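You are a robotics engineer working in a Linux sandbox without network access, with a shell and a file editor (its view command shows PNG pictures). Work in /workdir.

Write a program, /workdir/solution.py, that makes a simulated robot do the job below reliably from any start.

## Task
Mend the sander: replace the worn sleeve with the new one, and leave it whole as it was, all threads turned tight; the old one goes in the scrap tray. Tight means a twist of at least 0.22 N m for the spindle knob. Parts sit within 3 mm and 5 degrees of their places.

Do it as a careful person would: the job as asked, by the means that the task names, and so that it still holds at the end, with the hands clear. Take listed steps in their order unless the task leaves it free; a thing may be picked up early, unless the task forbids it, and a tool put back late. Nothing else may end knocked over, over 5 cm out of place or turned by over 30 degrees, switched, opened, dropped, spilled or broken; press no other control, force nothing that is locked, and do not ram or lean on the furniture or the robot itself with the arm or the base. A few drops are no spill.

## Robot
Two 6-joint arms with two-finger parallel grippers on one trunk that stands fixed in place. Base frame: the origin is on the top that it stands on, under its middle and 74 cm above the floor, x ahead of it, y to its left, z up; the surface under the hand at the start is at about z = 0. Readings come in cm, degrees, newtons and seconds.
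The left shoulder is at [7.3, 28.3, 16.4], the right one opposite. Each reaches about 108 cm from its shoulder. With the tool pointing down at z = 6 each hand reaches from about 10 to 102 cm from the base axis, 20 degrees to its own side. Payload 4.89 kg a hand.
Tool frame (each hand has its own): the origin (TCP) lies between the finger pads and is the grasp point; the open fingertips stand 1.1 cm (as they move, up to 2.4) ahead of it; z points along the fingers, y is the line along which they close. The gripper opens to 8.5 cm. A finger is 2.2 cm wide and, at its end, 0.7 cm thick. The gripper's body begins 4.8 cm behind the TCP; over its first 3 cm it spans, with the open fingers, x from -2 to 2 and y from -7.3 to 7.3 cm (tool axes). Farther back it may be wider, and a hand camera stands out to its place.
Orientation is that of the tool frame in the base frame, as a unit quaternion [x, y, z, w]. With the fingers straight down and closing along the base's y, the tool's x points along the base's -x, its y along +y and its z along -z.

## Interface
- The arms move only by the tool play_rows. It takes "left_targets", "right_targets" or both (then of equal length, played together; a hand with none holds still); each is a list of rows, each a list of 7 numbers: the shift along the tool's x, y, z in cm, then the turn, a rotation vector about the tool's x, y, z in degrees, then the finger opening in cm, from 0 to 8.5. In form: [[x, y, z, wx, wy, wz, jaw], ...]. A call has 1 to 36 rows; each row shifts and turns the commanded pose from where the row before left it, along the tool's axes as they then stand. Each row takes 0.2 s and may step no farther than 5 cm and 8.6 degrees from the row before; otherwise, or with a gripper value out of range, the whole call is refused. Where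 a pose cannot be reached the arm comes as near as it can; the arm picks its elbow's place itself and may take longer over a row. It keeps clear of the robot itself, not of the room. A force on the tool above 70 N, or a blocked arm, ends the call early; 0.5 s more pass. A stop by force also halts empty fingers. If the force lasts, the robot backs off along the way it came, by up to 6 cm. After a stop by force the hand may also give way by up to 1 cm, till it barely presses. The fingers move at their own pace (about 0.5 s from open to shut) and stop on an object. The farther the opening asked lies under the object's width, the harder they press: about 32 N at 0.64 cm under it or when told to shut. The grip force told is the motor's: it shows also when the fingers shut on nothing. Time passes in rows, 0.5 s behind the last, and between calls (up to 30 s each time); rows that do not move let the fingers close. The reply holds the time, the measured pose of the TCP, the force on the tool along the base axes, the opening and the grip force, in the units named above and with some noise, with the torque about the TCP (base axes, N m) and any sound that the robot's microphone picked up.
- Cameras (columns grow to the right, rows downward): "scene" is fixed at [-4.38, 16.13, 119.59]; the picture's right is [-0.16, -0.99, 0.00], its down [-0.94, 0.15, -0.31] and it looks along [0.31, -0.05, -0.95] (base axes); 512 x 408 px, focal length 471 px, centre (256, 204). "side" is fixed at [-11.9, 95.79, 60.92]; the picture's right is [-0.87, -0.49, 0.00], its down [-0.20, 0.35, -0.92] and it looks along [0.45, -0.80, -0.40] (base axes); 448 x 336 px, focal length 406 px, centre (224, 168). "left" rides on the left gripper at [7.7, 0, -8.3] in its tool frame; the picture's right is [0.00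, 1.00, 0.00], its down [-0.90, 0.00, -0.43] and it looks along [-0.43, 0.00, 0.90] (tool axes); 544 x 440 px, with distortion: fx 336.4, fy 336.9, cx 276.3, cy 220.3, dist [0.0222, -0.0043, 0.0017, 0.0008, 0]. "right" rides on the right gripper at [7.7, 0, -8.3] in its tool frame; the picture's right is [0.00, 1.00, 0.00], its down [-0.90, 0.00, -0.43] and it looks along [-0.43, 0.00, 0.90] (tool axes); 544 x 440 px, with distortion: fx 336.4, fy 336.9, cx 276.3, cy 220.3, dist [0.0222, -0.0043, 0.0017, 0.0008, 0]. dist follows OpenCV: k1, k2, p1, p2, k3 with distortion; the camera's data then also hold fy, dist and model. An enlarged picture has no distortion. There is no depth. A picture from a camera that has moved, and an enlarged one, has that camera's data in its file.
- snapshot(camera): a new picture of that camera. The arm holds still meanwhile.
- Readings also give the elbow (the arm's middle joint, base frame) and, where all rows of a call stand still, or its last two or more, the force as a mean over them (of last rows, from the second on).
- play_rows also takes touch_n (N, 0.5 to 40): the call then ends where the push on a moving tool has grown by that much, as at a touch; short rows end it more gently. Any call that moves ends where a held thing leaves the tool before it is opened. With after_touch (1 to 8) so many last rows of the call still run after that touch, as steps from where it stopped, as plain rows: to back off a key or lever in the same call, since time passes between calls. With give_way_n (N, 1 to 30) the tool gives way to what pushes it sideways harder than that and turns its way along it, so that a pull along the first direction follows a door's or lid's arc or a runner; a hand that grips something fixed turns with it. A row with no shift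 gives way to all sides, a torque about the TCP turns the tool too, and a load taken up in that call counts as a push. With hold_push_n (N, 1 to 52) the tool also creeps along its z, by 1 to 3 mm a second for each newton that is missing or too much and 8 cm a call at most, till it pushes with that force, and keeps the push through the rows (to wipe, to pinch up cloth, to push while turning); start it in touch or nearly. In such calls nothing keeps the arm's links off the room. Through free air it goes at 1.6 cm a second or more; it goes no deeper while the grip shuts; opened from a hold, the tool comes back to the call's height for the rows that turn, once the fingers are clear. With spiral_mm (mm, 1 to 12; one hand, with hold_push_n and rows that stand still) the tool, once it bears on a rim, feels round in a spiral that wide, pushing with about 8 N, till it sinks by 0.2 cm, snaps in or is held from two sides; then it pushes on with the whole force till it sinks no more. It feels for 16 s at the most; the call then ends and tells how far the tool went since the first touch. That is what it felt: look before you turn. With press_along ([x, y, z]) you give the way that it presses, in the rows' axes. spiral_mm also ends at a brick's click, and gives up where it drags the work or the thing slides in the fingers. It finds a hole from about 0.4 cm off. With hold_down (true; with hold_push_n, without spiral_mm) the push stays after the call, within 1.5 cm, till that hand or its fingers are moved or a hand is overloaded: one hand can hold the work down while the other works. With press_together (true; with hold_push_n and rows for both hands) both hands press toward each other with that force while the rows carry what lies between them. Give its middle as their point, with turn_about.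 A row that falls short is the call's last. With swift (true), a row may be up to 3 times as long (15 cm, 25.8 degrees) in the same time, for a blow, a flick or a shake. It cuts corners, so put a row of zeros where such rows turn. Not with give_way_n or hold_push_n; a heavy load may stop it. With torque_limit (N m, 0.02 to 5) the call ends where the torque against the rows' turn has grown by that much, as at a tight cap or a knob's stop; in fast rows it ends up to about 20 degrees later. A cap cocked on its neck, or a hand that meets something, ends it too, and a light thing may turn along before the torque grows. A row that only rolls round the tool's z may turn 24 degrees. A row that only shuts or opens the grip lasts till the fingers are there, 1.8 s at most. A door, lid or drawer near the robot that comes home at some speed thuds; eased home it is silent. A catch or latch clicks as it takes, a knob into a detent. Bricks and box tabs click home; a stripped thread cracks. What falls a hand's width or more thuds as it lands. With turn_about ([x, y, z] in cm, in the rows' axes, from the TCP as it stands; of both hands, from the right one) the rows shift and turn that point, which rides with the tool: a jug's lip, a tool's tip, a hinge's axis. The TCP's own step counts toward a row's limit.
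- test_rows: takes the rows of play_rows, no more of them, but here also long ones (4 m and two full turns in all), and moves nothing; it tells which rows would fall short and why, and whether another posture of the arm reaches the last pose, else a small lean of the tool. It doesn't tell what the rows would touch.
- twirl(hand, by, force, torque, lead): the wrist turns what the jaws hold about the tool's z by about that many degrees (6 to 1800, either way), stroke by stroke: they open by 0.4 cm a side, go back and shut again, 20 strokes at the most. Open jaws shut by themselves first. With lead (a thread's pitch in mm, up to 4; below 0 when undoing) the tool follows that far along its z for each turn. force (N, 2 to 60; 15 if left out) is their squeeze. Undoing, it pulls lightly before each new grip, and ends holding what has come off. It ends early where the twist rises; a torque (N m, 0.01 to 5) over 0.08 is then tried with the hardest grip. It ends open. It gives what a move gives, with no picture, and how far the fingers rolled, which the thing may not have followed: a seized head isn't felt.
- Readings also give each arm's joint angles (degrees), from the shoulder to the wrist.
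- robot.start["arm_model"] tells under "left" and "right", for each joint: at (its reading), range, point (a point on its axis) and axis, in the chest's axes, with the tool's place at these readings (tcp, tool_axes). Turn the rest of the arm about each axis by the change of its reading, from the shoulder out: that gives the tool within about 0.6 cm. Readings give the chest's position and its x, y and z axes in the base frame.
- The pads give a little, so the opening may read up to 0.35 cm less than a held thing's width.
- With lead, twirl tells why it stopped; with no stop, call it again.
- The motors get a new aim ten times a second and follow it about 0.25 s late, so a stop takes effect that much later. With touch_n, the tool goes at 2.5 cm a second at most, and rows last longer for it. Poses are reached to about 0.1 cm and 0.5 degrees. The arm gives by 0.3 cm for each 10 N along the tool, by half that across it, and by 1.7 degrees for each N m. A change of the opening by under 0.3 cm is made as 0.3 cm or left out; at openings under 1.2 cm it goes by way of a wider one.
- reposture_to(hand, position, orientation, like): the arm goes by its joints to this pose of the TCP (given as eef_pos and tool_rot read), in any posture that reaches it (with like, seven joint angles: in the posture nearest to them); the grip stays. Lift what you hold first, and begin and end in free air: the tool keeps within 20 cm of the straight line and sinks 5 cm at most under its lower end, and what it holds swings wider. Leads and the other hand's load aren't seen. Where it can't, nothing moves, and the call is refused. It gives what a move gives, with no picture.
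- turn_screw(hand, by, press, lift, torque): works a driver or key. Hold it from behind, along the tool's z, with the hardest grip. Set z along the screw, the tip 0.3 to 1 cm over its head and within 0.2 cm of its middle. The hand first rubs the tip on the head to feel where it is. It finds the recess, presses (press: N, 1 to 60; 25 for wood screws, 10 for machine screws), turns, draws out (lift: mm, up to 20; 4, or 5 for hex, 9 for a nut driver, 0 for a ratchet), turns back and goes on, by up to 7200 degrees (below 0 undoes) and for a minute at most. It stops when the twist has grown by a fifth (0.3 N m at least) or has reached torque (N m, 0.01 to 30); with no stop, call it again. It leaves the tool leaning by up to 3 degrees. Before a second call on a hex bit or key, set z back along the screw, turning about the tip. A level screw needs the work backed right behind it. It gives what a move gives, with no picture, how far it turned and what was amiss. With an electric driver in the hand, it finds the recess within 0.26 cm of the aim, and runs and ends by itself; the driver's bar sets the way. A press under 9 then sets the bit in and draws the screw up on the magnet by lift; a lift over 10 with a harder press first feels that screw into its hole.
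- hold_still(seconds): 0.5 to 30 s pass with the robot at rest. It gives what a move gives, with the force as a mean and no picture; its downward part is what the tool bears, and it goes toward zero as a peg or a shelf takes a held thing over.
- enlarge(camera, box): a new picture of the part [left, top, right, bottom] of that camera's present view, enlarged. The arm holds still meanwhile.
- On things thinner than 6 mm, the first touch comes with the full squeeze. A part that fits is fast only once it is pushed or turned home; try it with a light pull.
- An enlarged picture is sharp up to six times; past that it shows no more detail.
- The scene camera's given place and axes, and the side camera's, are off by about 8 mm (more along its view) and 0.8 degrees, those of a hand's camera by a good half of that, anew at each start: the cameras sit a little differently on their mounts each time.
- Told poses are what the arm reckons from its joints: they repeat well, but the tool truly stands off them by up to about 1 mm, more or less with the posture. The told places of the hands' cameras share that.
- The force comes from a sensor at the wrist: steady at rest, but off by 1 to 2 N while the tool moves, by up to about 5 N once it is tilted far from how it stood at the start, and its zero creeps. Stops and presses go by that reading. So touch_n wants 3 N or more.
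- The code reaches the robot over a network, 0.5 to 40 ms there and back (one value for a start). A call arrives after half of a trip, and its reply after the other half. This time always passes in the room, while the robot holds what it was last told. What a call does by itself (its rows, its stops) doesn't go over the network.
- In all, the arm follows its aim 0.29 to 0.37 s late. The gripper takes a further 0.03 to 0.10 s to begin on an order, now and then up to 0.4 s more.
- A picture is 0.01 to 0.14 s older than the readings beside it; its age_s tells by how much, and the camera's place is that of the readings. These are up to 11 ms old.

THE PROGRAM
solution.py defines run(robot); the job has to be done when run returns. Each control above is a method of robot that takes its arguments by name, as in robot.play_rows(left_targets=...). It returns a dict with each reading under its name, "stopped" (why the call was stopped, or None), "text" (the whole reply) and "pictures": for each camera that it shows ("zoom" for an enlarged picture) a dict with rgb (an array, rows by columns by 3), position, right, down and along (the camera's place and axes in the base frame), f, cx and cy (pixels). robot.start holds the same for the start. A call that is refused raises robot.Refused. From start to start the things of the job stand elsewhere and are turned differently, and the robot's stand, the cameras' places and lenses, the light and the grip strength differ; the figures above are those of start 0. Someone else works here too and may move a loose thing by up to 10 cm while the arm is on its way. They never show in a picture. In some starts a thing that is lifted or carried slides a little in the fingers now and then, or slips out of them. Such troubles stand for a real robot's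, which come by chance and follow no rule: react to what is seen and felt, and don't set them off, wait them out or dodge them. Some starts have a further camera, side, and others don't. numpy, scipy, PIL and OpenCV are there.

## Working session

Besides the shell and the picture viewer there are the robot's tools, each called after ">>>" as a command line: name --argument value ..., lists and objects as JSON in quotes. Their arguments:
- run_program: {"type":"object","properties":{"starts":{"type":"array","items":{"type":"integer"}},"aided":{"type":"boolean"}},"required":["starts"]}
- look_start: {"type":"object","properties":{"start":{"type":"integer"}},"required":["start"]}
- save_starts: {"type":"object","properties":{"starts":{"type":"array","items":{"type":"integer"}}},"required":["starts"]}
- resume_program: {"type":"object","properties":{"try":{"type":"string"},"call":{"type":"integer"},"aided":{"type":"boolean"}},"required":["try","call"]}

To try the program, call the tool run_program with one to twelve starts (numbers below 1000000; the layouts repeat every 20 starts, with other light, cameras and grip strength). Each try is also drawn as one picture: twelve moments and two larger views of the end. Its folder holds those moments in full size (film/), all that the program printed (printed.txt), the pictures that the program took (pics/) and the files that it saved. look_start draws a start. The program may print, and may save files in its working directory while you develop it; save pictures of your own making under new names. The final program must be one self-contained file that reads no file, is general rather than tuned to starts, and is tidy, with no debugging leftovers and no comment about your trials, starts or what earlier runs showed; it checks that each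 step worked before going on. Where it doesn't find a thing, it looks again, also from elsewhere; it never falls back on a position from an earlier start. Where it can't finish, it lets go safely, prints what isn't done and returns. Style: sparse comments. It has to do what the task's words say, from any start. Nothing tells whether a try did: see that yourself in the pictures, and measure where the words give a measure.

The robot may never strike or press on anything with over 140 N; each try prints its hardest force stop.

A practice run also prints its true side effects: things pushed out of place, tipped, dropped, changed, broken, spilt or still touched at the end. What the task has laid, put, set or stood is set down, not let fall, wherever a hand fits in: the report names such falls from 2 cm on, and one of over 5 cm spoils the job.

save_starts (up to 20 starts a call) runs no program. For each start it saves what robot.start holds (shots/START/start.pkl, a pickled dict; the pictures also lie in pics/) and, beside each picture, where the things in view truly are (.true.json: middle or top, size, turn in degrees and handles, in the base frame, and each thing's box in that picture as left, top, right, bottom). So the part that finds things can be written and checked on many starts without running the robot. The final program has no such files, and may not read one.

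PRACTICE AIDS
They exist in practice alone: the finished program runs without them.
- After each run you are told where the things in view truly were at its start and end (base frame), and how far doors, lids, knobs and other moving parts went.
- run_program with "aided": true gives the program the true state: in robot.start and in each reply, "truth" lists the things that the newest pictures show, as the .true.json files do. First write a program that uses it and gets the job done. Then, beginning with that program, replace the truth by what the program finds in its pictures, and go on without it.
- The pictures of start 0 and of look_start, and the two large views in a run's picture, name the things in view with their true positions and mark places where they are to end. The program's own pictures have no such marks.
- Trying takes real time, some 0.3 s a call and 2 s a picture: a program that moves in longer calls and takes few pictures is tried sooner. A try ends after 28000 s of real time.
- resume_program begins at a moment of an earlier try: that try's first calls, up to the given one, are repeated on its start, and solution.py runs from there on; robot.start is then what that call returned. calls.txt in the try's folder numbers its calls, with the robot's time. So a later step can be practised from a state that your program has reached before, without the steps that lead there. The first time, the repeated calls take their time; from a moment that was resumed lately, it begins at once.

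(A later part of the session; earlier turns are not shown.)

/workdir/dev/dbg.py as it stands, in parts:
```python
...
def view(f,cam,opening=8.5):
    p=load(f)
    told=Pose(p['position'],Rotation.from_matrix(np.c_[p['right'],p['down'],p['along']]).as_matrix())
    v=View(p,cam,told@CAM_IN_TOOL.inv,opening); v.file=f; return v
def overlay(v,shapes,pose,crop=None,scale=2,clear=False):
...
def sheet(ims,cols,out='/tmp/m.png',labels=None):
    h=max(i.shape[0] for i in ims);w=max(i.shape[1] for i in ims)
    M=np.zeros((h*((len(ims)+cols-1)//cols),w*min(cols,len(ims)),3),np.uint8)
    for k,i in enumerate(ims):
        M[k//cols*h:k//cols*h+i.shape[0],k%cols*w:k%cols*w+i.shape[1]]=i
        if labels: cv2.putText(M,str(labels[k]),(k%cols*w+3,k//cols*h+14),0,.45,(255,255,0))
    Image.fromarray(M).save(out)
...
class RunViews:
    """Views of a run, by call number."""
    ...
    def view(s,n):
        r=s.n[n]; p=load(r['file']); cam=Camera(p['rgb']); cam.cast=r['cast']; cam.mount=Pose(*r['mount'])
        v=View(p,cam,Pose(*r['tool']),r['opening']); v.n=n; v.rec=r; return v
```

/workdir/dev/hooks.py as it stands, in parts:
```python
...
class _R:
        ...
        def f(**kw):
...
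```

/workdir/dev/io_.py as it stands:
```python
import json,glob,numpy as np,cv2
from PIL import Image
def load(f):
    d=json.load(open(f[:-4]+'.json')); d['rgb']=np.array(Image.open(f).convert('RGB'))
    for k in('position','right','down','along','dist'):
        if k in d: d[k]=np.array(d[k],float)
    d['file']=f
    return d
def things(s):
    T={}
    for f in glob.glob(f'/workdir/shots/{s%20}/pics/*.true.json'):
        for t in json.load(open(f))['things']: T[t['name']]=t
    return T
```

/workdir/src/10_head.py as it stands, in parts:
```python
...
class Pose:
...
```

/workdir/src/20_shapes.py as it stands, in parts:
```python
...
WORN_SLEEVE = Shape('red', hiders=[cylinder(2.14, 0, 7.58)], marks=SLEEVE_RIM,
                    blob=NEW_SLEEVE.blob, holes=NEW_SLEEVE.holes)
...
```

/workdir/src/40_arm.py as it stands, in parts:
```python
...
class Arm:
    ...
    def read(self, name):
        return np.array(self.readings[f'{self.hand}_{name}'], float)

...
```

```bash
cd /workdir; awk '/> take .*washer/{f=1} f{print}' runs/014_start1/log.txt | grep -v "recognise" | cut -c1-150 | sed 's/es on the row.*//' | awk '/> screw_in/{g=1} !g{print}' | head -170
```

```text
 175.9 > take right washer [28.19 -3.97 21.9 ] y75.0 t180.0
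 177.1    #160 r n1  p[27.92, -23.09, 8.18] F[0.4, -0.1, -0.2] M-0.020 op4.2 g0.1  
 178.8    #162 r n5  p[27.87, -23.2, 26.91] F[-0.1, 0.0, -0.2] M-0.020 op4.2 g0.1  
 180.4    #163 r n5  p[28.1, -3.96, 26.89] F[0.2, -0.2, 0.1] M-0.010 op4.2 g0.0  
 181.2    #164 r n1  p[28.2, -3.96, 26.45] F[-0.5, 0.0, 0.1] M0.010 op4.2 g0.0  
 182.0    #165 r n1  p[28.19, -3.96, 26.35] F[-0.4, 0.0, 0.2] M-0.010 op4.2 g0.1  
 184.4    #166 r n9 {'touch_n': 6} p[28.2, -3.96, 21.98] F[-0.3, -0.3, 0.4] M0.000 op4.2 g0.0  
 185.2    #167 r n1  p[28.2, -3.95, 21.88] F[-0.3, 0.1, 0.5] M-0.010 op4.2 g0.0  
 186.2    #168 r n1  p[28.21, -3.99, 21.88] F[-0.1, -0.1, 0.3] M-0.010 op2.32 g30.0  
 186.2   fit inspect collar washer v169 sup 0.61 [28.24 -3.89 19.02] y-0.2 t0.4 d [0.05 0.08 0.02] ERR [0.04 0.11 0.02] tilt 0
 186.2   fit inspect collar washer v169 sup 0.37 [28.24 -3.87 18.74] y-0.2 t1.1 d [ 0.05  0.1  -0.06] ERR [ 0.04  0.11 -0.26] tilt 0
 186.2   fit inspect collar washer v169 sup 0.61 [28.24 -3.89 19.02] y-0.2 t0.4 d [ 0.05  0.08 -0.18] ERR [0.04 0.11 0.02] tilt 0
 186.2   fit inspect collar washer v169 sup 0.35 [28.25 -3.86 18.68] y-0.1 t0.5 d [0.06 0.11 0.08] ERR [ 0.04  0.13 -0.32] tilt 0
 186.2   fit inspect collar washer v169 sup 0.60 [28.22 -3.95 19.3 ] y0.1 t3.2 d [ 0.03  0.03 -0.1 ] ERR [0.02 0.02 0.3 ] tilt 0
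 186.2   fit inspect collar washer v169 sup 0.28 [28.24 -3.92 18.15] y-0.1 t1.2 d [ 0.05  0.05 -0.25] ERR [ 0.03  0.07 -0.85] tilt 0
 186.2   fit inspect collar washer v169 sup 0.28 [28.24 -3.9  18.09] y-0.1 t0.8 d [ 0.06  0.07 -0.11] ERR [ 0.04  0.09 -0.91] tilt 0
 186.2   fit inspect collar washer v169 sup 0.23 [28.25 -3.85 17.76] y-0.3 t1.2 d [ 0.06  0.13 -0.24] ERR [ 0.04  0.14 -1.24] tilt 0
 186.2   fit inspect collar washer v169 sup 0.24 [28.29 -3.77 17.58] y-0.3 t1.8 d [ 0.1   0.2  -0.22] ERR [ 0.09  0.21 -1.42] tilt 0
 186.2   fit inspect collar washer v169 sup 0.59 [28.22 -3.95 19.32] y0.2 t3.3 d [ 0.03  0.02 -0.28] ERR [0.01 0.01 0.32] tilt 0
 186.2 < take True
 186.2 > draw_off right
 188.2    #170 r n5 {'touch_n': 12} p[28.19, -4.02, 24.35] F[-0.1, -0.2, -0.6] M-0.010 op2.32 g29.8  
 188.2   fit inspect collar washer v171 sup 0.68 [28.19 -3.91 21.49] y0.0 t0.4 d [-0.02  0.01  0.  ] ERR [-0.    0.09 -0.01] tilt 0
 188.2   fit inspect collar washer v171 sup 0.67 [28.19 -3.91 21.49] y0.0 t0.4 d [-0.02  0.01  0.2 ] ERR [-0.    0.09 -0.01] tilt 0
 188.2   fit inspect collar washer v171 sup 0.67 [28.19 -3.91 21.49] y0.0 t0.4 d [-0.02  0.01 -0.2 ] ERR [-0.    0.09 -0.01] tilt 0
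 188.2   fit inspect collar washer v171 sup 0.26 [28.2  -3.89 21.09] y-0.2 t0.8 d [-0.02  0.03  0.01] ERR [ 0.    0.12 -0.41] tilt 0
 188.2   fit inspect collar washer v171 sup 0.68 [28.19 -3.91 21.49] y0.0 t0.4 d [-0.02  0.01 -0.4 ] ERR [-0.    0.09 -0.01] tilt 0
 188.2   fit inspect collar washer v171 sup 0.26 [28.2  -3.88 21.09] y-0.1 t0.9 d [-0.02  0.03  0.2 ] ERR [ 0.    0.12 -0.41] tilt 0
 188.2   fit inspect collar washer v171 sup 0.18 [28.2  -3.88 20.36] y-0.1 t1.2 d [-0.01  0.04 -0.33] ERR [ 0.01  0.14 -1.14] tilt 0
 188.2   fit inspect collar washer v171 sup 0.19 [28.18 -3.96 20.48] y-0.2 t1.7 d [-0.03 -0.05 -0.  ] ERR [-0.01  0.06 -1.02] tilt 0
 188.2   fit inspect collar washer v171 sup 0.16 [28.24 -3.97 20.43] y-0.5 t0.7 d [ 0.02 -0.05  0.14] ERR [ 0.04  0.03 -1.07] tilt 0
 188.2   fit inspect collar washer v171 sup 0.57 [28.19 -3.97 21.74] y0.1 t2.7 d [-0.03 -0.05 -0.34] ERR [-0.02  0.    0.24] tilt 0
 189.4    #172 r n2  p[28.19, -4.03, 26.65] F[-0.2, -0.1, -0.4] M-0.010 op2.32 g29.7  
 189.4   fit inspect collar washer v173 sup 0.73 [28.22 -3.9  23.79] y0.0 t0.4 d [ 0.02  0.03 -0.  ] ERR [ 0.02  0.11 -0.01] tilt 0
 189.4 > free_place right
 189.4 < free_place [ 35. -36.   0.] y-60.0 t0.0
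 189.4 > set_down right [ 35. -36.   0.] y-60.0 t0.0
 193.0    #176 r n11  p[34.77, -36.08, 26.66] F[-0.2, 0.2, -0.4] M0.000 op2.32 g30.1  
 195.0    #177 r n7  p[34.85, -36.03, 5.95] F[-0.1, 0.2, 0.3] M-0.010 op2.32 g30.1  
 195.0   fit inspect collar washer v178 sup 0.65 [ 34.96 -36.01   3.09] y-60.0 t0.2 d [-0.04  0.    0.01] ERR [ 0.06 -0.   -0.01] tilt 0
 195.0   fit inspect collar washer v178 sup 0.65 [ 34.96 -36.01   3.09] y-60.0 t0.2 d [-0.04  0.    0.21] ERR [ 0.06 -0.   -0.01] tilt 0
 195.0   fit inspect collar washer v178 sup 0.65 [ 34.96 -36.01   3.09] y-60.0 t0.2 d [-0.04  0.   -0.19] ERR [ 0.06 -0.   -0.01] tilt 0
 195.0   fit inspect collar washer v178 sup 0.65 [ 34.96 -36.01   3.09] y-60.0 t0.2 d [-0.04  0.    0.41] ERR [ 0.06 -0.   -0.01] tilt 0
 195.0   fit inspect collar washer v178 sup 0.64 [ 34.96 -36.     3.09] y-59.9 t0.2 d [-0.04  0.   -0.39] ERR [ 0.06 -0.   -0.01] tilt 0
 195.0   fit inspect collar washer v178 sup 0.65 [ 34.96 -36.01   3.09] y-60.0 t0.2 d [-0.04  0.    0.61] ERR [ 0.06 -0.   -0.01] tilt 0
 195.0   fit inspect collar washer v178 sup 0.12 [ 34.94 -36.02   2.21] y-60.0 t1.3 d [-0.06 -0.01 -0.07] ERR [ 0.02 -0.02 -0.89] tilt 0
 195.0   fit inspect collar washer v178 sup 0.13 [ 35.   -36.01   1.96] y-59.9 t1.1 d [ 0.    0.   -0.12] ERR [ 0.11  0.   -1.14] tilt 0
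 195.0   fit inspect collar washer v178 sup 0.12 [ 35.07 -35.98   1.86] y-60.0 t0.8 d [ 0.07  0.03 -0.02] ERR [ 0.18  0.03 -1.24] tilt 0
 195.0   fit inspect collar washer v178 sup 0.38 [ 35.05 -35.98   3.09] y-59.9 t2.8 d [ 0.05  0.03 -0.6 ] ERR [ 0.18  0.03 -0.01] tilt 0
 196.3    #179 r n2  p[34.88, -36.05, 4.09] F[-0.2, 0.0, 0.1] M0.030 op2.32 g29.4  
 198.0    #180 r n6 {'touch_n': 3.5} p[34.96, -36.05, 2.84] F[0.3, -0.3, 0.9] M0.000 op2.28 g29.7 
 199.0    #181 r n2 {'touch_n': 3.5} p[34.95, -36.05, 2.84] F[0.1, -0.3, 1.1] M0.010 op2.28 g29.3 
 199.9    #182 r n2 {'touch_n': 3.5} p[34.95, -36.05, 2.84] F[0.1, 0.0, 1.3] M0.000 op2.28 g30.0 
 200.9    #183 r n2 {'touch_n': 3.5} p[34.95, -36.05, 2.84] F[0.1, -0.1, 1.0] M0.010 op2.28 g30.1 
 200.9   fit inspect collar washer v184 sup 0.61 [ 35.04 -36.    -0.02] y-59.1 t0.2 d [-0.02  0.03 -0.  ] ERR [ 0.04  0.1  -0.02] tilt 0
 200.9   fit inspect collar washer v184 sup 0.61 [ 35.04 -36.    -0.02] y-59.1 t0.1 d [-0.02  0.03  0.2 ] ERR [ 0.04  0.1  -0.02] tilt 0
 200.9   fit inspect collar washer v184 sup 0.61 [ 35.04 -36.    -0.02] y-59.1 t0.1 d [-0.02  0.03 -0.2 ] ERR [ 0.04  0.1  -0.02] tilt 0
 200.9   fit inspect collar washer v184 sup 0.61 [ 35.04 -36.    -0.02] y-59.1 t0.1 d [-0.02  0.03  0.4 ] ERR [ 0.04  0.1  -0.02] tilt 0
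 200.9   fit inspect collar washer v184 sup 0.47 [ 35.02 -36.01   0.1 ] y-59.3 t1.4 d [-0.04  0.02 -0.28] ERR [-0.    0.09  0.1 ] tilt 0
 200.9   fit inspect collar washer v184 sup 0.61 [ 35.04 -36.    -0.02] y-59.1 t0.1 d [-0.02  0.03  0.6 ] ERR [ 0.04  0.1  -0.02] tilt 0
 200.9   fit inspect collar washer v184 sup 0.12 [ 35.03 -36.01  -1.  ] y-59.9 t0.3 d [-0.02  0.02 -0.18] ERR [ 0.03  0.09 -1.  ] tilt 0
 200.9   fit inspect collar washer v184 sup 0.14 [ 35.07 -36.02  -1.13] y-59.9 t1.4 d [ 0.01  0.01 -0.11] ERR [ 0.08  0.1  -1.13] tilt 0
 200.9   fit inspect collar washer v184 sup 0.13 [ 35.12 -35.98  -1.21] y-59.9 t0.9 d [0.07 0.04 0.01] ERR [ 0.13  0.12 -1.21] tilt 0
 200.9   fit inspect collar washer v184 sup 0.27 [ 35.03 -36.     0.31] y-59.1 t0.5 d [-0.02  0.03 -0.27] ERR [0.03 0.1  0.31] tilt 0
 202.2    #185 r n1  p[34.95, -36.05, 2.84] F[-0.2, -0.2, 0.7] M-0.010 op4.2 g0.1  
 203.6    #186 r n4  p[34.9, -36.04, 7.87] F[0.1, -0.4, -0.1] M-0.010 op4.2 g0.0  
 203.6   fit confirm collar washer v187 sup 0.72 [ 34.99 -36.03  -0.03] y-59.1 t0.2 d [-0.04 -0.03 -0.02] ERR [-0.01  0.07 -0.03] tilt 0
 206.5    #189 r n11  p[34.97, -36.25, 47.97] F[-0.2, 0.3, -0.1] M-0.040 op4.2 g0.1  
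 207.7    #190 r n3  p[38.01, -44.14, 48.07] F[0.1, 0.4, 0.3] M-0.030 op4.2 g0.1  
 207.7 > study_sander left
 211.0    #192 l n13  p[28.03, -3.99, 47.99] F[0.4, 0.5, 0.2] M0.020 op8.52 g0.1  
 212.6    #193 l n5  p[28.2, -4.09, 28.97] F[0.0, -0.3, 0.7] M0.020 op8.52 g0.1  
 213.8    #196 l n2  p[28.2, -4.1, 33.01] F[0.3, 0.5, -0.5] M0.010 op8.52 g0.0  
 217.0    #197 l n13  p[28.16, -4.02, 33.0] F[0.2, 0.2, 0.6] M0.020 op8.52 g0.1  
 220.3    #200 l n13  p[28.15, -3.97, 33.0] F[0.1, 0.0, 0.1] M0.010 op8.52 g0.0  
 221.3    #201 l n2  p[28.27, -3.95, 28.96] F[0.1, 0.2, 0.5] M0.020 op8.52 g0.0  
 222.4    #204 l n2  p[28.28, -3.97, 33.03] F[0.1, 0.0, -0.2] M0.000 op8.52 g0.0  
 225.6    #205 l n13  p[28.13, -4.0, 33.01] F[-0.1, 0.4, -0.1] M0.010 op8.52 g0.1  
 225.6   fit study_sander sander v194 sup 0.87 [28.04 -3.85  0.  ] y-0.1 t0.0 d [-0.15  0.12  0.  ] mount [-0.02  0.18  0.14] [ 0.19 -0.25 -0.06]
 225.6   fit study_sander sander v194 sup 0.86 [28.04 -3.85  0.  ] y-0.0 t0.0 d [-0.  0.  0.] mount [0.   0.21 0.14] [ 0.24 -0.3  -0.06]
 225.6 > take left worn sleeve [28.04 -3.85 19.2 ] y-90.0 t180.0
 227.0    #208 l n1  p[28.13, -4.01, 33.01] F[-0.1, 0.1, -0.5] M0.020 op6.32 g0.1  
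 230.5    #210 l n14  p[27.99, -3.89, 33.02] F[0.2, 0.3, -0.1] M0.020 op6.32 g0.0  
 231.7    #211 l n3  p[28.06, -3.78, 24.18] F[0.2, -0.2, 0.2] M0.020 op6.32 g0.1  
 232.5    #212 l n1  p[28.07, -3.87, 23.75] F[0.3, 0.3, 0.2] M0.040 op6.32 g0.1  
 233.3    #213 l n1  p[28.08, -3.87, 23.76] F[0.4, 0.3, 0.3] M0.040 op6.32 g0.1  
 234.1    #214 l n1  p[28.08, -3.87, 23.63] F[0.2, 0.1, 0.2] M0.030 op6.32 g0.1  
 234.9    #215 l n1  p[27.96, -3.87, 23.75] F[0.5, 0.4, 0.0] M0.010 op6.32 g0.0  
 237.3    #216 l n9 {'touch_n': 6} p[27.98, -3.82, 19.32] F[0.3, 0.0, 0.7] M0.020 op6.32 g0.0  
 238.2    #217 l n1  p[28.08, -3.83, 19.23] F[-0.4, -0.1, 0.1] M0.030 op6.32 g0.0  
 239.0    #218 l n1  p[27.95, -3.81, 19.13] F[0.1, -0.2, 0.4] M0.020 op6.32 g0.1  
 239.8    #219 l n1  p[28.09, -3.92, 19.23] F[-0.2, -0.2, 0.1] M0.030 op6.32 g0.0  
 240.6    #220 l n1  p[28.07, -3.81, 19.2] F[-0.1, -0.5, -0.3] M0.020 op6.32 g0.0  
 241.6    #221 l n1  p[28.08, -3.81, 19.22] F[0.6, 0.0, 0.3] M0.020 op4.28 g8.1  
 241.6   fit inspect worn sleeve v222 sup 0.50 [28.03 -3.95 11.41] y-0.1 t0.2 d [-0.02 -0.1   0.01] ERR [-0.07  0.04  0.01] tilt 0
 241.6   fit inspect worn sleeve v222 sup 0.29 [28.04 -3.83 11.25] y-0.0 t1.2 d [-0.    0.02  0.25] ERR [-0.06  0.25 -0.15] tilt 0
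 241.6   fit inspect worn sleeve v222 sup 0.50 [28.03 -3.93 11.42] y-0.1 t0.3 d [-0.01 -0.08 -0.38] ERR [-0.07  0.06  0.02] tilt 0
 241.6   fit inspect worn sleeve v222 sup 0.34 [28.02 -3.9  10.63] y-0.0 t0.4 d [-0.02 -0.05  0.03] ERR [-0.1   0.12 -0.77] tilt 0
 241.6   fit inspect worn sleeve v222 sup 0.30 [28.07 -3.83 11.92] y-0.1 t0.7 d [ 0.03  0.02 -0.28] ERR [-0.    0.14  0.52] tilt 0
 241.6   fit inspect worn sleeve v222 sup 0.27 [28.07 -3.85 10.17] y-0.1 t0.5 d [ 0.03 -0.   -0.03] ERR [-0.    0.14 -1.23] tilt 0
 241.6   fit inspect worn sleeve v222 sup 0.30 [28.02 -3.85  9.79] y-0.1 t0.5 d [-0.02 -0.   -0.01] ERR [-0.1   0.18 -1.61] tilt 0
 241.6   fit inspect worn sleeve v222 sup 0.28 [28.01 -3.9   9.55] y0.0 t0.4 d [-0.03 -0.05  0.15] ERR [-0.12  0.09 -1.85] tilt 0
 241.6   fit inspect worn sleeve v222 sup 0.28 [28.06 -3.85  8.98] y-0.1 t1.1 d [ 0.02  0.   -0.02] ERR [-0.02  0.22 -2.42] tilt 0
 241.6   fit inspect worn sleeve v222 sup 0.23 [28.06 -3.77 12.36] y0.0 t1.0 d [ 0.02  0.08 -0.24] ERR [-0.03  0.3   0.96] tilt 0
 241.6 < take True
 241.6 > draw_off left
 243.3    #223 l n5 {'touch_n': 12} p[28.06, -3.81, 21.69] F[-0.2, 0.0, -0.7] M0.010 op4.28 g8.2  
 243.3 > drum_came_along left
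 243.3   fit inspect worn sleeve v224 sup 0.53 [28.02 -4.01 13.86] y-0.1 t0.3 d [ 0.01 -0.06 -0.03] ERR [-0.06 -0.    0.06] tilt 0
 243.3   fit inspect worn sleeve v224 sup 0.53 [28.02 -4.04 13.84] y-0.1 t0.4 d [ 0.01 -0.08  0.36] ERR [-0.06 -0.02  0.04] tilt 0
 243.3   fit inspect worn sleeve v224 sup 0.53 [28.02 -3.99 13.87] y-0.1 t0.3 d [ 0.01 -0.04 -0.41] ERR [-0.06  0.01  0.07] tilt 0
 243.3   fit inspect worn sleeve v224 sup 0.30 [28.   -3.97 12.98] y-0.0 t0.3 d [-0.01 -0.01 -0.1 ] ERR [-0.11  0.05 -0.82] tilt 0
 243.3   fit inspect worn sleeve v224 sup 0.11 [28.02 -3.98 14.84] y-0.1 t0.3 d [ 0.01 -0.03  0.16] ERR [-0.07  0.03  1.04] tilt 0
 243.3   fit inspect worn sleeve v224 sup 0.32 [27.99 -4.01 12.74] y-0.1 t0.3 d [-0.02 -0.06  0.06] ERR [-0.12 -0.03 -1.06] tilt 0
 243.3   fit inspect worn sleeve v224 sup 0.32 [27.99 -3.93 12.09] y-0.2 t0.4 d [-0.02  0.02 -0.19] ERR [-0.12  0.09 -1.71] tilt 0
 243.3   fit inspect worn sleeve v224 sup 0.31 [27.98 -3.96 11.79] y-0.2 t0.6 d [-0.02 -0.   -0.09] ERR [-0.13  0.01 -2.01] tilt 0
 243.3   fit inspect worn sleeve v224 sup 0.30 [28.   -4.   11.48] y-0.1 t0.1 d [-0.01 -0.05 -0.  ] ERR [-0.1   0.   -2.32] tilt 0
 243.3   fit inspect worn sleeve v224 sup 0.08 [28.02 -3.97 15.16] y-0.1 t0.4 d [ 0.01 -0.02  0.08] ERR [-0.07  0.01  1.36] tilt 0
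 243.3 < drum_came_along False
 243.3   fit inspect worn sleeve v226 sup 0.52 [28.02 -4.04 13.84] y-0.2 t0.4 d [ 0.01 -0.03 -0.02] ERR [-0.06 -0.02  0.04] tilt 0
 243.3   fit inspect worn sleeve v226 sup 0.52 [28.02 -4.06 13.83] y-0.2 t0.5 d [ 0.01 -0.05  0.37] ERR [-0.06 -0.04  0.03] tilt 0
 243.3   fit inspect worn sleeve v226 sup 0.52 [28.02 -4.02 13.85] y-0.2 t0.4 d [ 0.01 -0.   -0.4 ] ERR [-0.06 -0.    0.05] tilt 0
 243.3   fit inspect worn sleeve v226 sup 0.26 [28.02 -3.99 13.08] y-0.1 t0.3 d [-0.    0.02  0.02] ERR [-0.06  0.01 -0.72] tilt 0
 243.3   fit inspect worn sleeve v226 sup 0.10 [28.01 -4.05 14.79] y-0.2 t0.2 d [-0.   -0.03  0.14] ERR [-0.07 -0.04  0.99] tilt 0
 243.3   fit inspect worn sleeve v226 sup 0.34 [28.   -4.02 12.65] y-0.1 t0.5 d [-0.02 -0.01 -0.01] ERR [-0.1  -0.06 -1.15] tilt 0
 243.3   fit inspect worn sleeve v226 sup 0.29 [27.99 -3.98 12.12] y-0.1 t0.8 d [-0.03  0.03 -0.14] ERR [-0.11  0.07 -1.68] tilt 0
 243.3   fit inspect worn sleeve v226 sup 0.35 [27.99 -3.98 11.74] y-0.3 t0.6 d [-0.03  0.04 -0.11] ERR [-0.12 -0.02 -2.06] tilt 0
 243.3   fit inspect worn sleeve v226 sup 0.31 [28.   -4.06 11.47] y-0.2 t1.0 d [-0.02 -0.05  0.01] ERR [-0.1  -0.13 -2.34] tilt 0
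 243.3   fit inspect worn sleeve v226 sup 0.11 [28.01 -4.02 15.13] y-0.2 t0.7 d [-0.01 -0.01  0.07] ERR [-0.08  0.02  1.33] tilt 0
 245.2    #227 l n5  p[28.0, -3.77, 28.27] F[0.0, 0.2, -0.6] M0.010 op4.28 g8.3  
 245.2   fit inspect worn sleeve v228 sup 0.38 [27.96 -4.02 20.38] y-0.2 t0.2 d [ 0.   -0.02 -0.04] ERR [-0.14 -0.01 -0.02] tilt 1
 245.2   fit inspect worn sleeve v228 sup 0.38 [27.96 -4.07 20.36] y-0.2 t0.4 d [-0.   -0.07  0.34] ERR [-0.14 -0.04 -0.04] tilt 1
 245.2   fit inspect worn sleeve v228 sup 0.31 [27.94 -3.99 20.78] y-0.2 t1.7 d [-0.02  0.01 -0.04] ERR [-0.15  0.12  0.38] tilt 1
 245.2   fit inspect worn sleeve v228 sup 0.23 [27.94 -4.   19.64] y-0.2 t0.1 d [-0.02  0.    0.02] ERR [-0.15  0.01 -0.76] tilt 1
 245.2   fit inspect worn sleeve v228 sup 0.09 [27.95 -3.98 21.06] y-0.2 t0.3 d [-0.01  0.02 -0.16] ERR [-0.13  0.02  0.66] tilt 1
 245.2   fit inspect worn sleeve v228 sup 0.27 [27.92 -4.02 19.33] y-0.3 t0.2 d [-0.04 -0.02  0.11] ERR [-0.19 -0.02 -1.07] tilt 1
 245.2   fit inspect worn sleeve v228 sup 0.23 [27.98 -4.   18.87] y-0.2 t0.6 d [ 0.02 -0.    0.05] ERR [-0.08  0.   -1.53] tilt 1
 245.2   fit inspect worn sleeve v228 sup 0.27 [27.92 -4.   18.45] y-0.2 t0.3 d [-0.04  0.    0.03] ERR [-0.2   0.02 -1.95] tilt 1
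 245.2   fit inspect worn sleeve v228 sup 0.34 [27.97 -3.96 17.91] y-0.2 t1.7 d [ 0.01  0.04 -0.11] ERR [-0.09  0.15 -2.49] tilt 1
 245.2   fit inspect worn sleeve v228 sup 0.07 [27.95 -4.04 21.71] y-0.2 t0.3 d [-0.02 -0.03  0.09] ERR [-0.15 -0.06  1.31] tilt 1
 245.2 > scrap left
 246.5    #231 l n2  p[27.99, -3.79, 31.71] F[0.8, 0.3, -0.4] M0.000 op4.28 g7.9  
 252.5    #232 l n27  p[30.21, 20.99, 31.68] F[0.1, 0.1, 0.0] M0.020 op4.28 g8.0  
 254.3    #233 l n6  p[30.38, 20.94, 14.21] F[0.3, -0.3, 0.3] M0.030 op4.28 g8.0  
 254.3   fit inspect worn sleeve v234 sup 0.74 [30.18 21.22  6.37] y-149.7 t0.1 d [-0.11  0.04  0.05] ERR [-0.21  0.22  0.07] tilt 0
 254.3   fit scrap scrap v235 sup 0.88 [29.98 21.12 -0.  ] y3.4 t0.6 d [-0.31 -0.08  0.01] 
 254.3 > set_down left [29.98 21.12  0.4 ] y-150.0 t0.0
 255.2    #237 l n1  p[30.16, 20.93, 11.32] F[-0.2, 0.1, -0.4] M0.020 op4.28 g7.8  
 255.2   fit inspect worn sleeve v238 sup 0.74 [29.9  21.23  3.43] y-150.0 t0.4 d [-0.05  0.03 -0.05] ERR [-0.27  0.22  0.03] tilt 0
 256.3    #239 l n2  p[30.19, 20.81, 9.43] F[0.3, 0.2, 0.0] M0.030 op4.28 g8.4  
 258.0    #240 l n6 {'touch_n': 3.5} p[30.25, 20.8, 8.2] F[-0.1, 0.0, -0.3] M0.010 op4.28 g8.4 
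 259.0    #241 l n2 {'touch_n': 3.5} p[30.25, 20.79, 8.16] F[0.2, 0.0, 0.0] M0.020 op4.28 g7.8 
 260.1    #242 l n2 {'touch_n': 3.5} p[30.26, 20.8, 8.06] F[0.0, -0.1, 0.2] M0.010 op4.28 g8.1 
 261.0    #243 l n2 {'touch_n': 3.5} p[30.27, 20.8, 8.03] F[0.0, -0.3, 0.2] M0.010 op4.28 g7.6 
 261.0   fit inspect worn sleeve v244 sup 0.85 [30.05 21.14  0.37] y-149.9 t0.5 d [-0.05  0.04  0.23] ERR [-0.23  0.21 -0.03] tilt 0
 262.1    #245 l n1  p[30.27, 20.8, 8.02] F[0.2, -0.1, 0.3] M0.020 op6.32 g0.1  
 263.5    #246 l n4  p[30.21, 20.77, 13.03] F[0.4, 0.1, -0.4] M0.010 op6.32 g0.0  
 263.5   fit confirm worn sleeve v247 sup 0.89 [30.04 21.08  0.43] y-149.7 t0.6 d [-0.01 -0.06  0.07] ERR [-0.23  0.15  0.03] tilt 0
 266.0    #249 l n9  p[30.26, 20.96, 48.05] F[0.0, 0.1, -0.5] M0.010 op6.32 g0.0  
 268.0    #250 l n7  p[37.94, 44.13, 48.02] F[0.0, -0.2, -0.3] M0.010 op6.32 g0.1  
 268.0 > take right new sleeve [ 38.52 -21.32   7.8 ] y90.0 t180.0
 269.1    #252 r n1  p[38.0, -44.11, 48.06] F[0.3, 0.4, 0.4] M-0.030 op6.28 g0.1  
 272.2    #254 r n12  p[38.55, -21.28, 48.12] F[0.4, -0.3, 0.2] M-0.010 op6.28 g0.1  
 274.6    #255 r n9  p[38.56, -21.14, 12.82] F[0.2, -0.1, 0.6] M0.000 op6.28 g0.1  
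 274.6   fit confirm new sleeve v256 sup 0.97 [ 38.67 -21.34   0.01] y1.7 t0.4 d [ 0.14 -0.04  0.01] ERR [-0.02  0.04  0.01] tilt 0
 275.5    #257 r n1  p[38.64, -21.38, 12.35] F[-0.2, 0.1, 0.6] M0.010 op6.28 g0.0  
 277.9    #258 r n9 {'touch_n': 6} p[38.68, -21.38, 7.91] F[0.0, 0.0, 0.3] M-0.020 op6.28 g0.0  
 278.7    #259 r n1  p[38.68, -21.36, 7.82] F[-0.2, 0.0, 0.5] M0.000 op6.28 g0.1  
 278.7   fit confirm new sleeve v260 sup 0.94 [ 38.69 -21.38   0.  ] y1.7 t0.1 d [ 0.02 -0.05 -0.01] ERR [-0.01  0.01  0.  ] tilt 0
 280.1    #261 r n1  p[38.68, -21.36, 7.82] F[-0.2, -0.1, 0.9] M-0.010 op4.24 g5.7  
```

View /workdir/runs/014_start1/film.png

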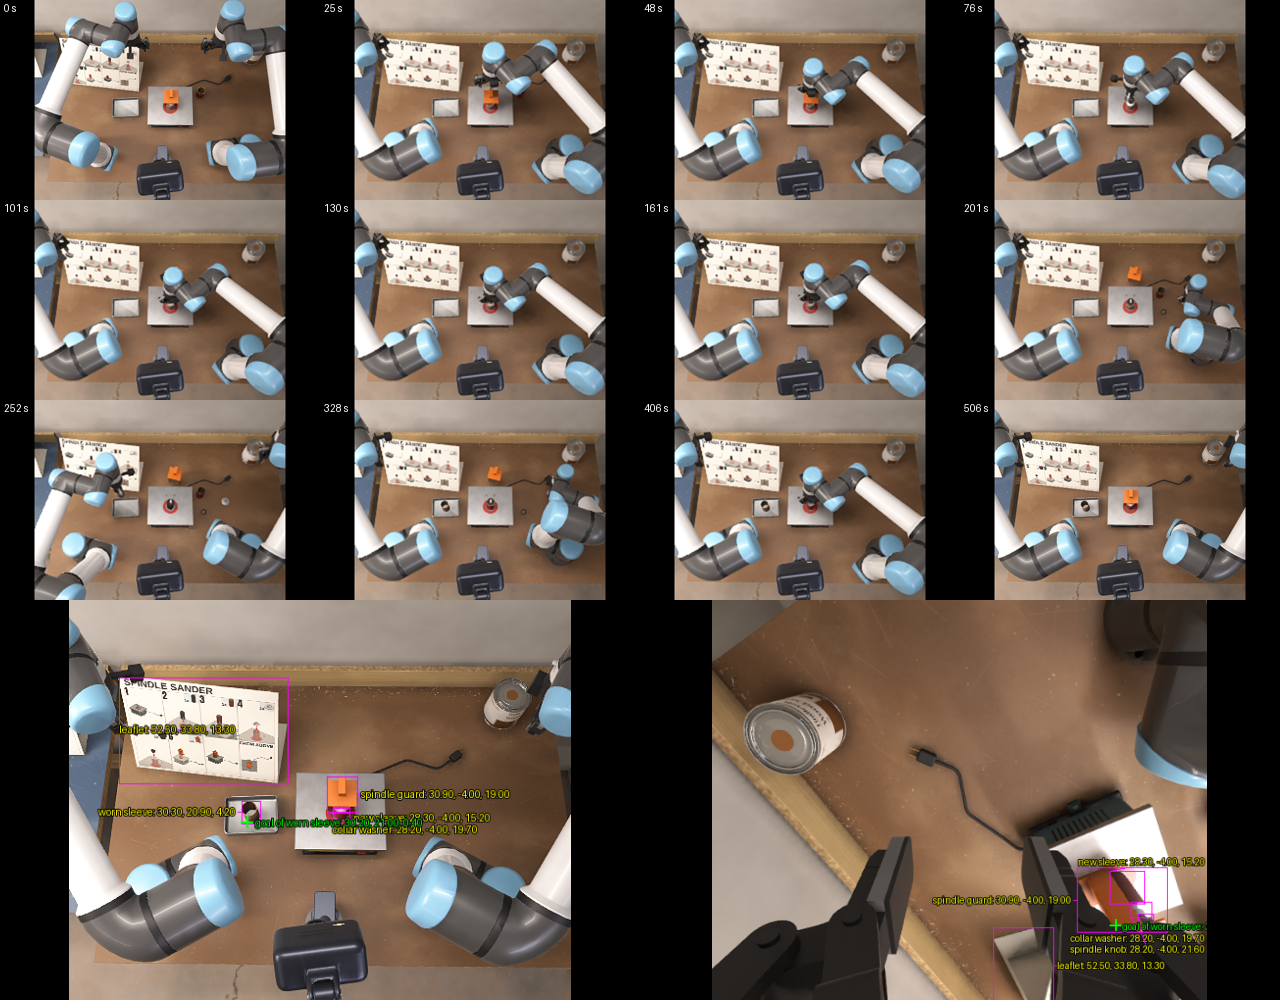

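```bash
cd /workdir; cat > dev/sec.sh <<'E'
#!/bin/sh
# sec.sh run 'start regex' 'end regex'
awk -v a="$2" -v b="$3" '$0~a{f=1} f&&n++>0&&b!=""&&$0~b{exit} f{print}' runs/$1/log.txt | grep -v recognise | sed 's/es on the row.*//' | cut -c1-${W:-150}
E
chmod +x dev/sec.sh; for s in 1 4 3 9; do echo == $s; dev/sec.sh 014_start$s '> screw_in' '> take' | grep -v "fit inspect" | tail -22; done; cat runs/014_start1/printed.txt | tail; ls runs/014_start1
```

```text
== 1
 422.8    #396 r n1  p[28.24, -4.01, 23.86] F[3.9, -0.4, 0.1] M-0.010 op3.36 g29.6  
 434.7    #399 r n36 {'torque_limit': 0.12} p[28.2, -3.97, 23.75] F[0.8, 0.7, -2.5] M0.000 op3.36 g28.9  
 436.6    #400 r n6 {'torque_limit': 0.12} p[28.24, -3.98, 23.74] F[3.7, 0.2, -3.8] M0.040 op3.36 g29.1  
 438.9    #402 r n1  p[28.23, -3.99, 23.61] F[0.1, -0.1, -0.2] M0.000 op4.4 g0.1  
 442.5    #403 r n15  p[28.16, -3.95, 23.81] F[-0.2, -0.2, -0.4] M-0.010 op4.4 g0.1  
 443.3    #404 r n1  p[28.17, -3.99, 23.81] F[0.0, 0.1, -0.1] M-0.010 op4.4 g0.0  
 444.9    #405 r n1  p[28.2, -4.04, 23.82] F[0.0, 0.0, 0.2] M-0.020 op3.32 g30.4  
 455.7    #408 r n36 {'torque_limit': 0.12} p[28.2, -4.02, 23.7] F[0.9, 0.2, -2.8] M0.000 op3.32 g29.9  
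 457.5    #409 r n6 {'torque_limit': 0.12} p[28.2, -4.02, 23.68] F[0.0, -0.1, -3.3] M0.020 op3.32 g29.5  
 459.4    #411 r n1  p[28.18, -4.04, 23.79] F[-0.1, 0.0, -0.3] M-0.010 op4.4 g0.1  
 463.0    #412 r n15  p[28.18, -4.01, 23.76] F[-0.2, -0.1, -0.4] M-0.010 op4.4 g0.0  
 463.8    #413 r n1  p[28.2, -4.0, 23.67] F[0.3, -0.2, 0.0] M-0.010 op4.4 g0.1  
 464.8    #414 r n1  p[28.21, -4.02, 23.68] F[0.0, -4.5, 0.6] M0.000 op3.32 g29.8  
 469.9    #417 r n36 {'torque_limit': 0.12} p[28.19, -4.04, 23.62] F[0.1, -3.1, 1.8] M-0.120 op3.32 g29.9  asked; the commanded pose is now the measur
 470.8    #418 r n1  p[28.19, -4.04, 23.62] F[0.7, -1.7, 0.8] M0.230 op3.32 g30.2  
 471.6    #419 r n1  p[28.17, -4.02, 23.63] F[0.5, 0.1, 0.9] M0.130 op3.32 g29.5  
 472.4    #420 r n1  p[28.17, -4.02, 23.62] F[0.2, -0.7, -0.2] M0.350 op3.32 g30.4  
 473.2    #421 r n1  p[28.16, -4.02, 23.61] F[0.1, -1.8, 1.1] M0.070 op3.32 g29.7  
 474.0    #422 r n1  p[28.16, -4.02, 23.6] F[0.5, 0.0, -0.2] M0.440 op3.32 g29.4  
 475.1    #424 r n1  p[28.16, -4.02, 23.67] F[-0.1, -0.1, -0.1] M0.010 op5.0 g0.0  
 476.5    #425 r n4  p[28.17, -4.05, 28.62] F[0.0, -0.3, -0.1] M0.000 op5.0 g0.1  
 476.5   fit refit spindle knob v426 sup 1.00 [28.21 -3.97 20.4 ] y179.1 t0.2 d [-0.02  0.03  0.03] ERR [ 0.01  0.03 -0.02] tilt 0
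== 4
 430.1    #377 r n1  p[33.21, 10.95, 23.94] F[0.9, 0.0, 1.3] M-0.010 op4.4 g0.0  
 433.8    #378 r n15  p[33.21, 10.95, 23.93] F[-0.4, 0.7, 0.6] M0.000 op4.4 g0.0  
 434.7    #379 r n1  p[33.21, 10.96, 23.8] F[0.7, 0.9, 0.7] M-0.020 op4.4 g0.0  
 435.9    #380 r n1  p[33.2, 10.97, 23.81] F[0.0, 1.2, 1.1] M-0.010 op3.28 g45.3  
 448.3    #383 r n36 {'torque_limit': 0.12} p[33.25, 10.94, 23.73] F[1.1, 0.0, 0.1] M0.020 op3.28 g44.6  
 451.2    #384 r n6 {'torque_limit': 0.12} p[33.22, 10.93, 23.71] F[1.5, 0.2, -2.0] M0.020 op3.28 g44.7  
 453.3    #386 r n1  p[33.2, 10.98, 23.79] F[-0.2, 0.4, 0.2] M0.010 op4.36 g0.0  
 457.0    #387 r n15  p[33.21, 11.0, 23.78] F[0.3, 1.0, 0.5] M0.030 op4.36 g0.1  
 458.0    #388 r n1  p[33.22, 10.95, 23.66] F[-0.4, 0.3, 0.7] M0.010 op4.36 g0.1  
 459.1    #389 r n1  p[33.2, 10.96, 23.67] F[-0.2, -0.1, 0.3] M0.010 op3.28 g45.2  
 465.1    #392 r n36 {'torque_limit': 0.12} p[33.26, 11.01, 23.65] F[0.0, 0.2, 1.3] M-0.140 op3.28 g44.6  asked; the commanded pose is now the measure
 466.1    #393 r n1  p[33.26, 11.01, 23.64] F[0.2, 0.0, 0.5] M0.180 op3.28 g44.7  
 467.0    #394 r n1  p[33.26, 11.01, 23.64] F[-0.6, 1.0, 1.7] M0.310 op3.28 g44.7  
 467.9    #395 r n1  p[33.26, 11.01, 23.63] F[0.1, -1.8, 0.3] M0.150 op3.28 g44.8  
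 468.9    #396 r n1  p[33.26, 11.0, 23.62] F[0.2, 0.7, 0.4] M0.370 op3.28 g44.6  
 469.8    #397 r n1  p[33.26, 11.0, 23.61] F[-0.4, -0.4, 1.2] M0.270 op3.28 g44.9  
 470.7    #398 r n1  p[33.26, 11.0, 23.6] F[1.0, 0.7, 0.4] M0.360 op3.28 g45.0  
 472.6    #399 r n1  p[33.27, 10.99, 23.55] F[0.9, -1.3, 0.4] M-0.060 op3.28 g43.7  
 473.7    #400 r n1  p[33.27, 10.99, 23.55] F[0.6, 1.1, 0.6] M0.490 op3.28 g44.4  
 475.8    #402 r n1  p[33.26, 10.98, 23.63] F[0.5, -0.2, 0.7] M-0.020 op5.08 g0.0  
 477.3    #403 r n4  p[33.27, 11.02, 28.65] F[0.0, -0.2, -0.1] M0.000 op5.08 g0.0  
 477.3   fit refit spindle knob v404 sup 0.99 [33.21 10.96 20.43] y169.9 t0.4 d [-0.   -0.01  0.02] ERR [ 0.   -0.05  0.  ] tilt 0
== 3
 446.1    #396 r n1  p[33.29, -3.94, 23.77] F[-0.1, 0.0, 0.4] M-0.020 op4.45 g0.0  
 447.0    #397 r n1  p[33.28, -3.94, 23.77] F[0.5, 0.1, 0.9] M-0.030 op4.45 g0.0  
 448.6    #398 r n1  p[33.29, -3.96, 23.79] F[4.2, -0.8, 0.7] M-0.020 op3.38 g39.3  
 457.5    #401 r n36 {'torque_limit': 0.12} p[33.22, -3.97, 23.7] F[0.8, 0.4, -1.9] M-0.060 op3.38 g39.9  
 459.7    #402 r n6 {'torque_limit': 0.12} p[33.25, -3.98, 23.68] F[4.3, -1.5, -2.7] M0.020 op3.38 g39.5  
 462.1    #404 r n1  p[33.27, -3.96, 23.55] F[0.0, -0.2, 0.6] M-0.010 op4.45 g0.0  
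 465.8    #405 r n15  p[33.21, -3.95, 23.73] F[0.2, -0.1, 0.5] M-0.020 op4.45 g0.1  
 466.6    #406 r n1  p[33.21, -3.95, 23.73] F[0.2, -0.2, 0.2] M-0.020 op4.45 g0.0  
 467.5    #407 r n1  p[33.32, -3.98, 23.62] F[0.1, -0.5, 0.4] M-0.020 op4.45 g0.0  
 468.4    #408 r n1  p[33.21, -3.93, 23.62] F[0.7, -0.5, 0.6] M-0.020 op4.45 g0.0  
 469.2    #409 r n1  p[33.31, -3.97, 23.6] F[0.1, 0.0, 0.5] M-0.020 op4.45 g0.0  
 471.8    #410 r n1  p[33.31, -3.97, 23.63] F[0.3, 0.2, 0.4] M-0.020 op3.38 g39.9  
 478.2    #413 r n36 {'torque_limit': 0.12} p[33.18, -4.03, 23.58] F[-0.3, -0.9, 0.3] M-0.140 op3.38 g39.9  asked; the commanded pose is now the measu
 479.1    #414 r n1  p[33.18, -4.02, 23.57] F[0.1, 0.3, 0.9] M0.160 op3.38 g40.1  
 480.0    #415 r n1  p[33.17, -4.02, 23.57] F[0.5, 1.0, 0.7] M0.240 op3.38 g39.5  
 480.8    #416 r n1  p[33.17, -4.02, 23.56] F[1.0, 0.4, 0.8] M0.280 op3.38 g39.5  
 481.7    #417 r n1  p[33.17, -4.02, 23.55] F[0.2, -0.5, 0.9] M0.300 op3.38 g39.8  
 482.5    #418 r n1  p[33.17, -4.02, 23.55] F[0.3, 0.1, 0.8] M0.300 op3.38 g39.7  
 483.4    #419 r n1  p[33.16, -4.02, 23.54] F[0.9, 0.2, 0.7] M0.410 op3.38 g39.5  
 484.5    #421 r n1  p[33.16, -4.02, 23.54] F[0.6, -0.6, 0.8] M-0.010 op5.05 g0.0  
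 486.8    #422 r n4  p[33.18, -4.03, 28.49] F[0.7, 0.1, 0.3] M-0.030 op5.05 g0.0  
 486.8   fit refit spindle knob v423 sup 0.99 [33.24 -3.94 20.39] y178.9 t0.2 d [-0.02 -0.01 -0.01] ERR [ 0.03  0.06 -0.03] tilt 0
== 9
 410.6    #381 r n1  p[23.25, -4.03, 24.0] F[0.2, 0.7, -0.3] M0.000 op4.45 g0.0  
 412.2    #382 r n1  p[23.23, -4.0, 24.03] F[-0.9, 2.6, 0.5] M-0.010 op3.36 g38.8  
 417.8    #385 r n15 {'torque_limit': 0.12} p[23.22, -3.95, 23.93] F[0.7, 5.3, -0.4] M0.050 op3.36 g38.7  
 418.8    #387 r n1  p[23.2, -4.05, 23.92] F[0.0, 0.4, -0.2] M0.000 op4.4 g0.0  
 422.5    #388 r n15  p[23.21, -4.06, 23.88] F[0.0, 0.8, -0.2] M-0.010 op4.4 g0.1  
 423.5    #389 r n1  p[23.19, -4.02, 23.9] F[-0.8, 2.6, 0.2] M0.000 op3.33 g38.2  
 428.0    #392 r n15 {'torque_limit': 0.12} p[23.17, -3.99, 23.78] F[-0.3, 0.3, -0.2] M0.030 op3.33 g38.7  
 429.1    #394 r n1  p[23.17, -3.99, 23.78] F[0.0, 0.4, -0.5] M0.000 op4.4 g0.1  
 432.8    #395 r n15  p[23.22, -3.99, 23.73] F[0.0, 0.6, -0.1] M0.000 op4.4 g0.1  
 433.8    #396 r n1  p[23.21, -3.96, 23.75] F[-0.9, 2.4, 0.6] M0.010 op3.28 g38.8  
 442.5    #399 r n36 {'torque_limit': 0.12} p[23.15, -3.97, 23.66] F[-3.0, 1.5, 0.0] M0.040 op3.28 g38.6  
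 445.2    #400 r n6 {'torque_limit': 0.12} p[23.18, -3.97, 23.64] F[1.8, 5.0, 0.2] M0.020 op3.28 g38.5  
 447.6    #402 r n1  p[23.2, -3.97, 23.51] F[0.3, 0.5, -0.4] M0.010 op4.37 g0.1  
 451.2    #403 r n15  p[23.18, -4.0, 23.69] F[-0.1, 0.6, -0.1] M0.010 op4.37 g0.1  
 452.8    #404 r n1  p[23.17, -3.98, 23.72] F[0.0, 0.8, 0.3] M0.040 op3.28 g38.7  
 458.1    #407 r n36 {'torque_limit': 0.12} p[23.19, -3.96, 23.66] F[0.5, -1.8, -0.1] M-0.150 op3.28 g38.5  asked; the commanded pose is now the measu
 458.9    #408 r n1  p[23.19, -3.96, 23.65] F[1.5, -1.1, -0.2] M0.250 op3.28 g39.1  
 459.7    #409 r n1  p[23.19, -3.96, 23.64] F[0.3, -0.9, -0.1] M0.090 op3.28 g38.3  
 460.6    #410 r n1  p[23.19, -3.96, 23.64] F[0.5, 1.1, 0.1] M0.630 op3.28 g38.5  
 461.6    #412 r n1  p[23.19, -3.96, 23.64] F[-0.2, 0.4, -0.1] M0.020 op4.96 g0.0  
 463.1    #413 r n4  p[23.18, -4.01, 28.64] F[0.4, 0.3, -0.6] M-0.010 op4.96 g0.0  
 463.1   fit refit spindle knob v414 sup 1.00 [23.21 -4.03 20.4 ] y173.0 t0.5 d [ 0.01 -0.01 -0.01] ERR [ 0.02 -0.04 -0.03] tilt 0
501s The sander is mended.
calls.txt
film
film.png
log.txt
pics
printed.txt
solution.py
views.pkl
```

```bash
cd /workdir; cat runs/014_start*/log.txt | grep -o "\['.*" | sed 's/[0-9.-]\+/N/g' | sort | uniq -c | sort -rn | head; python3 - <<'E'
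exec(open('/workdir/dev/dbg.py').read())
ims=[];lab=[]
for run in ('014_start1','014_start4','014_start3'):
    R=RunViews(run)
    rs=[r for r in R.recs if r['fits'] and r['fits'][0][0]=='worn sleeve' and r['fits'][0][1]=='inspect']
    for r in (rs[0],rs[1],rs[3],rs[4]):
        v=R.view(r['n']); f=r['fits'][0]
        ims.append(overlay(v,[WORN_SLEEVE],Pose(*f[3]),crop=330,scale=2)); lab.append('%s %d %.2f'%(run,r['n'],f[4]))
sheet(ims,4,labels=lab)
E
```

```text
(no output)
```

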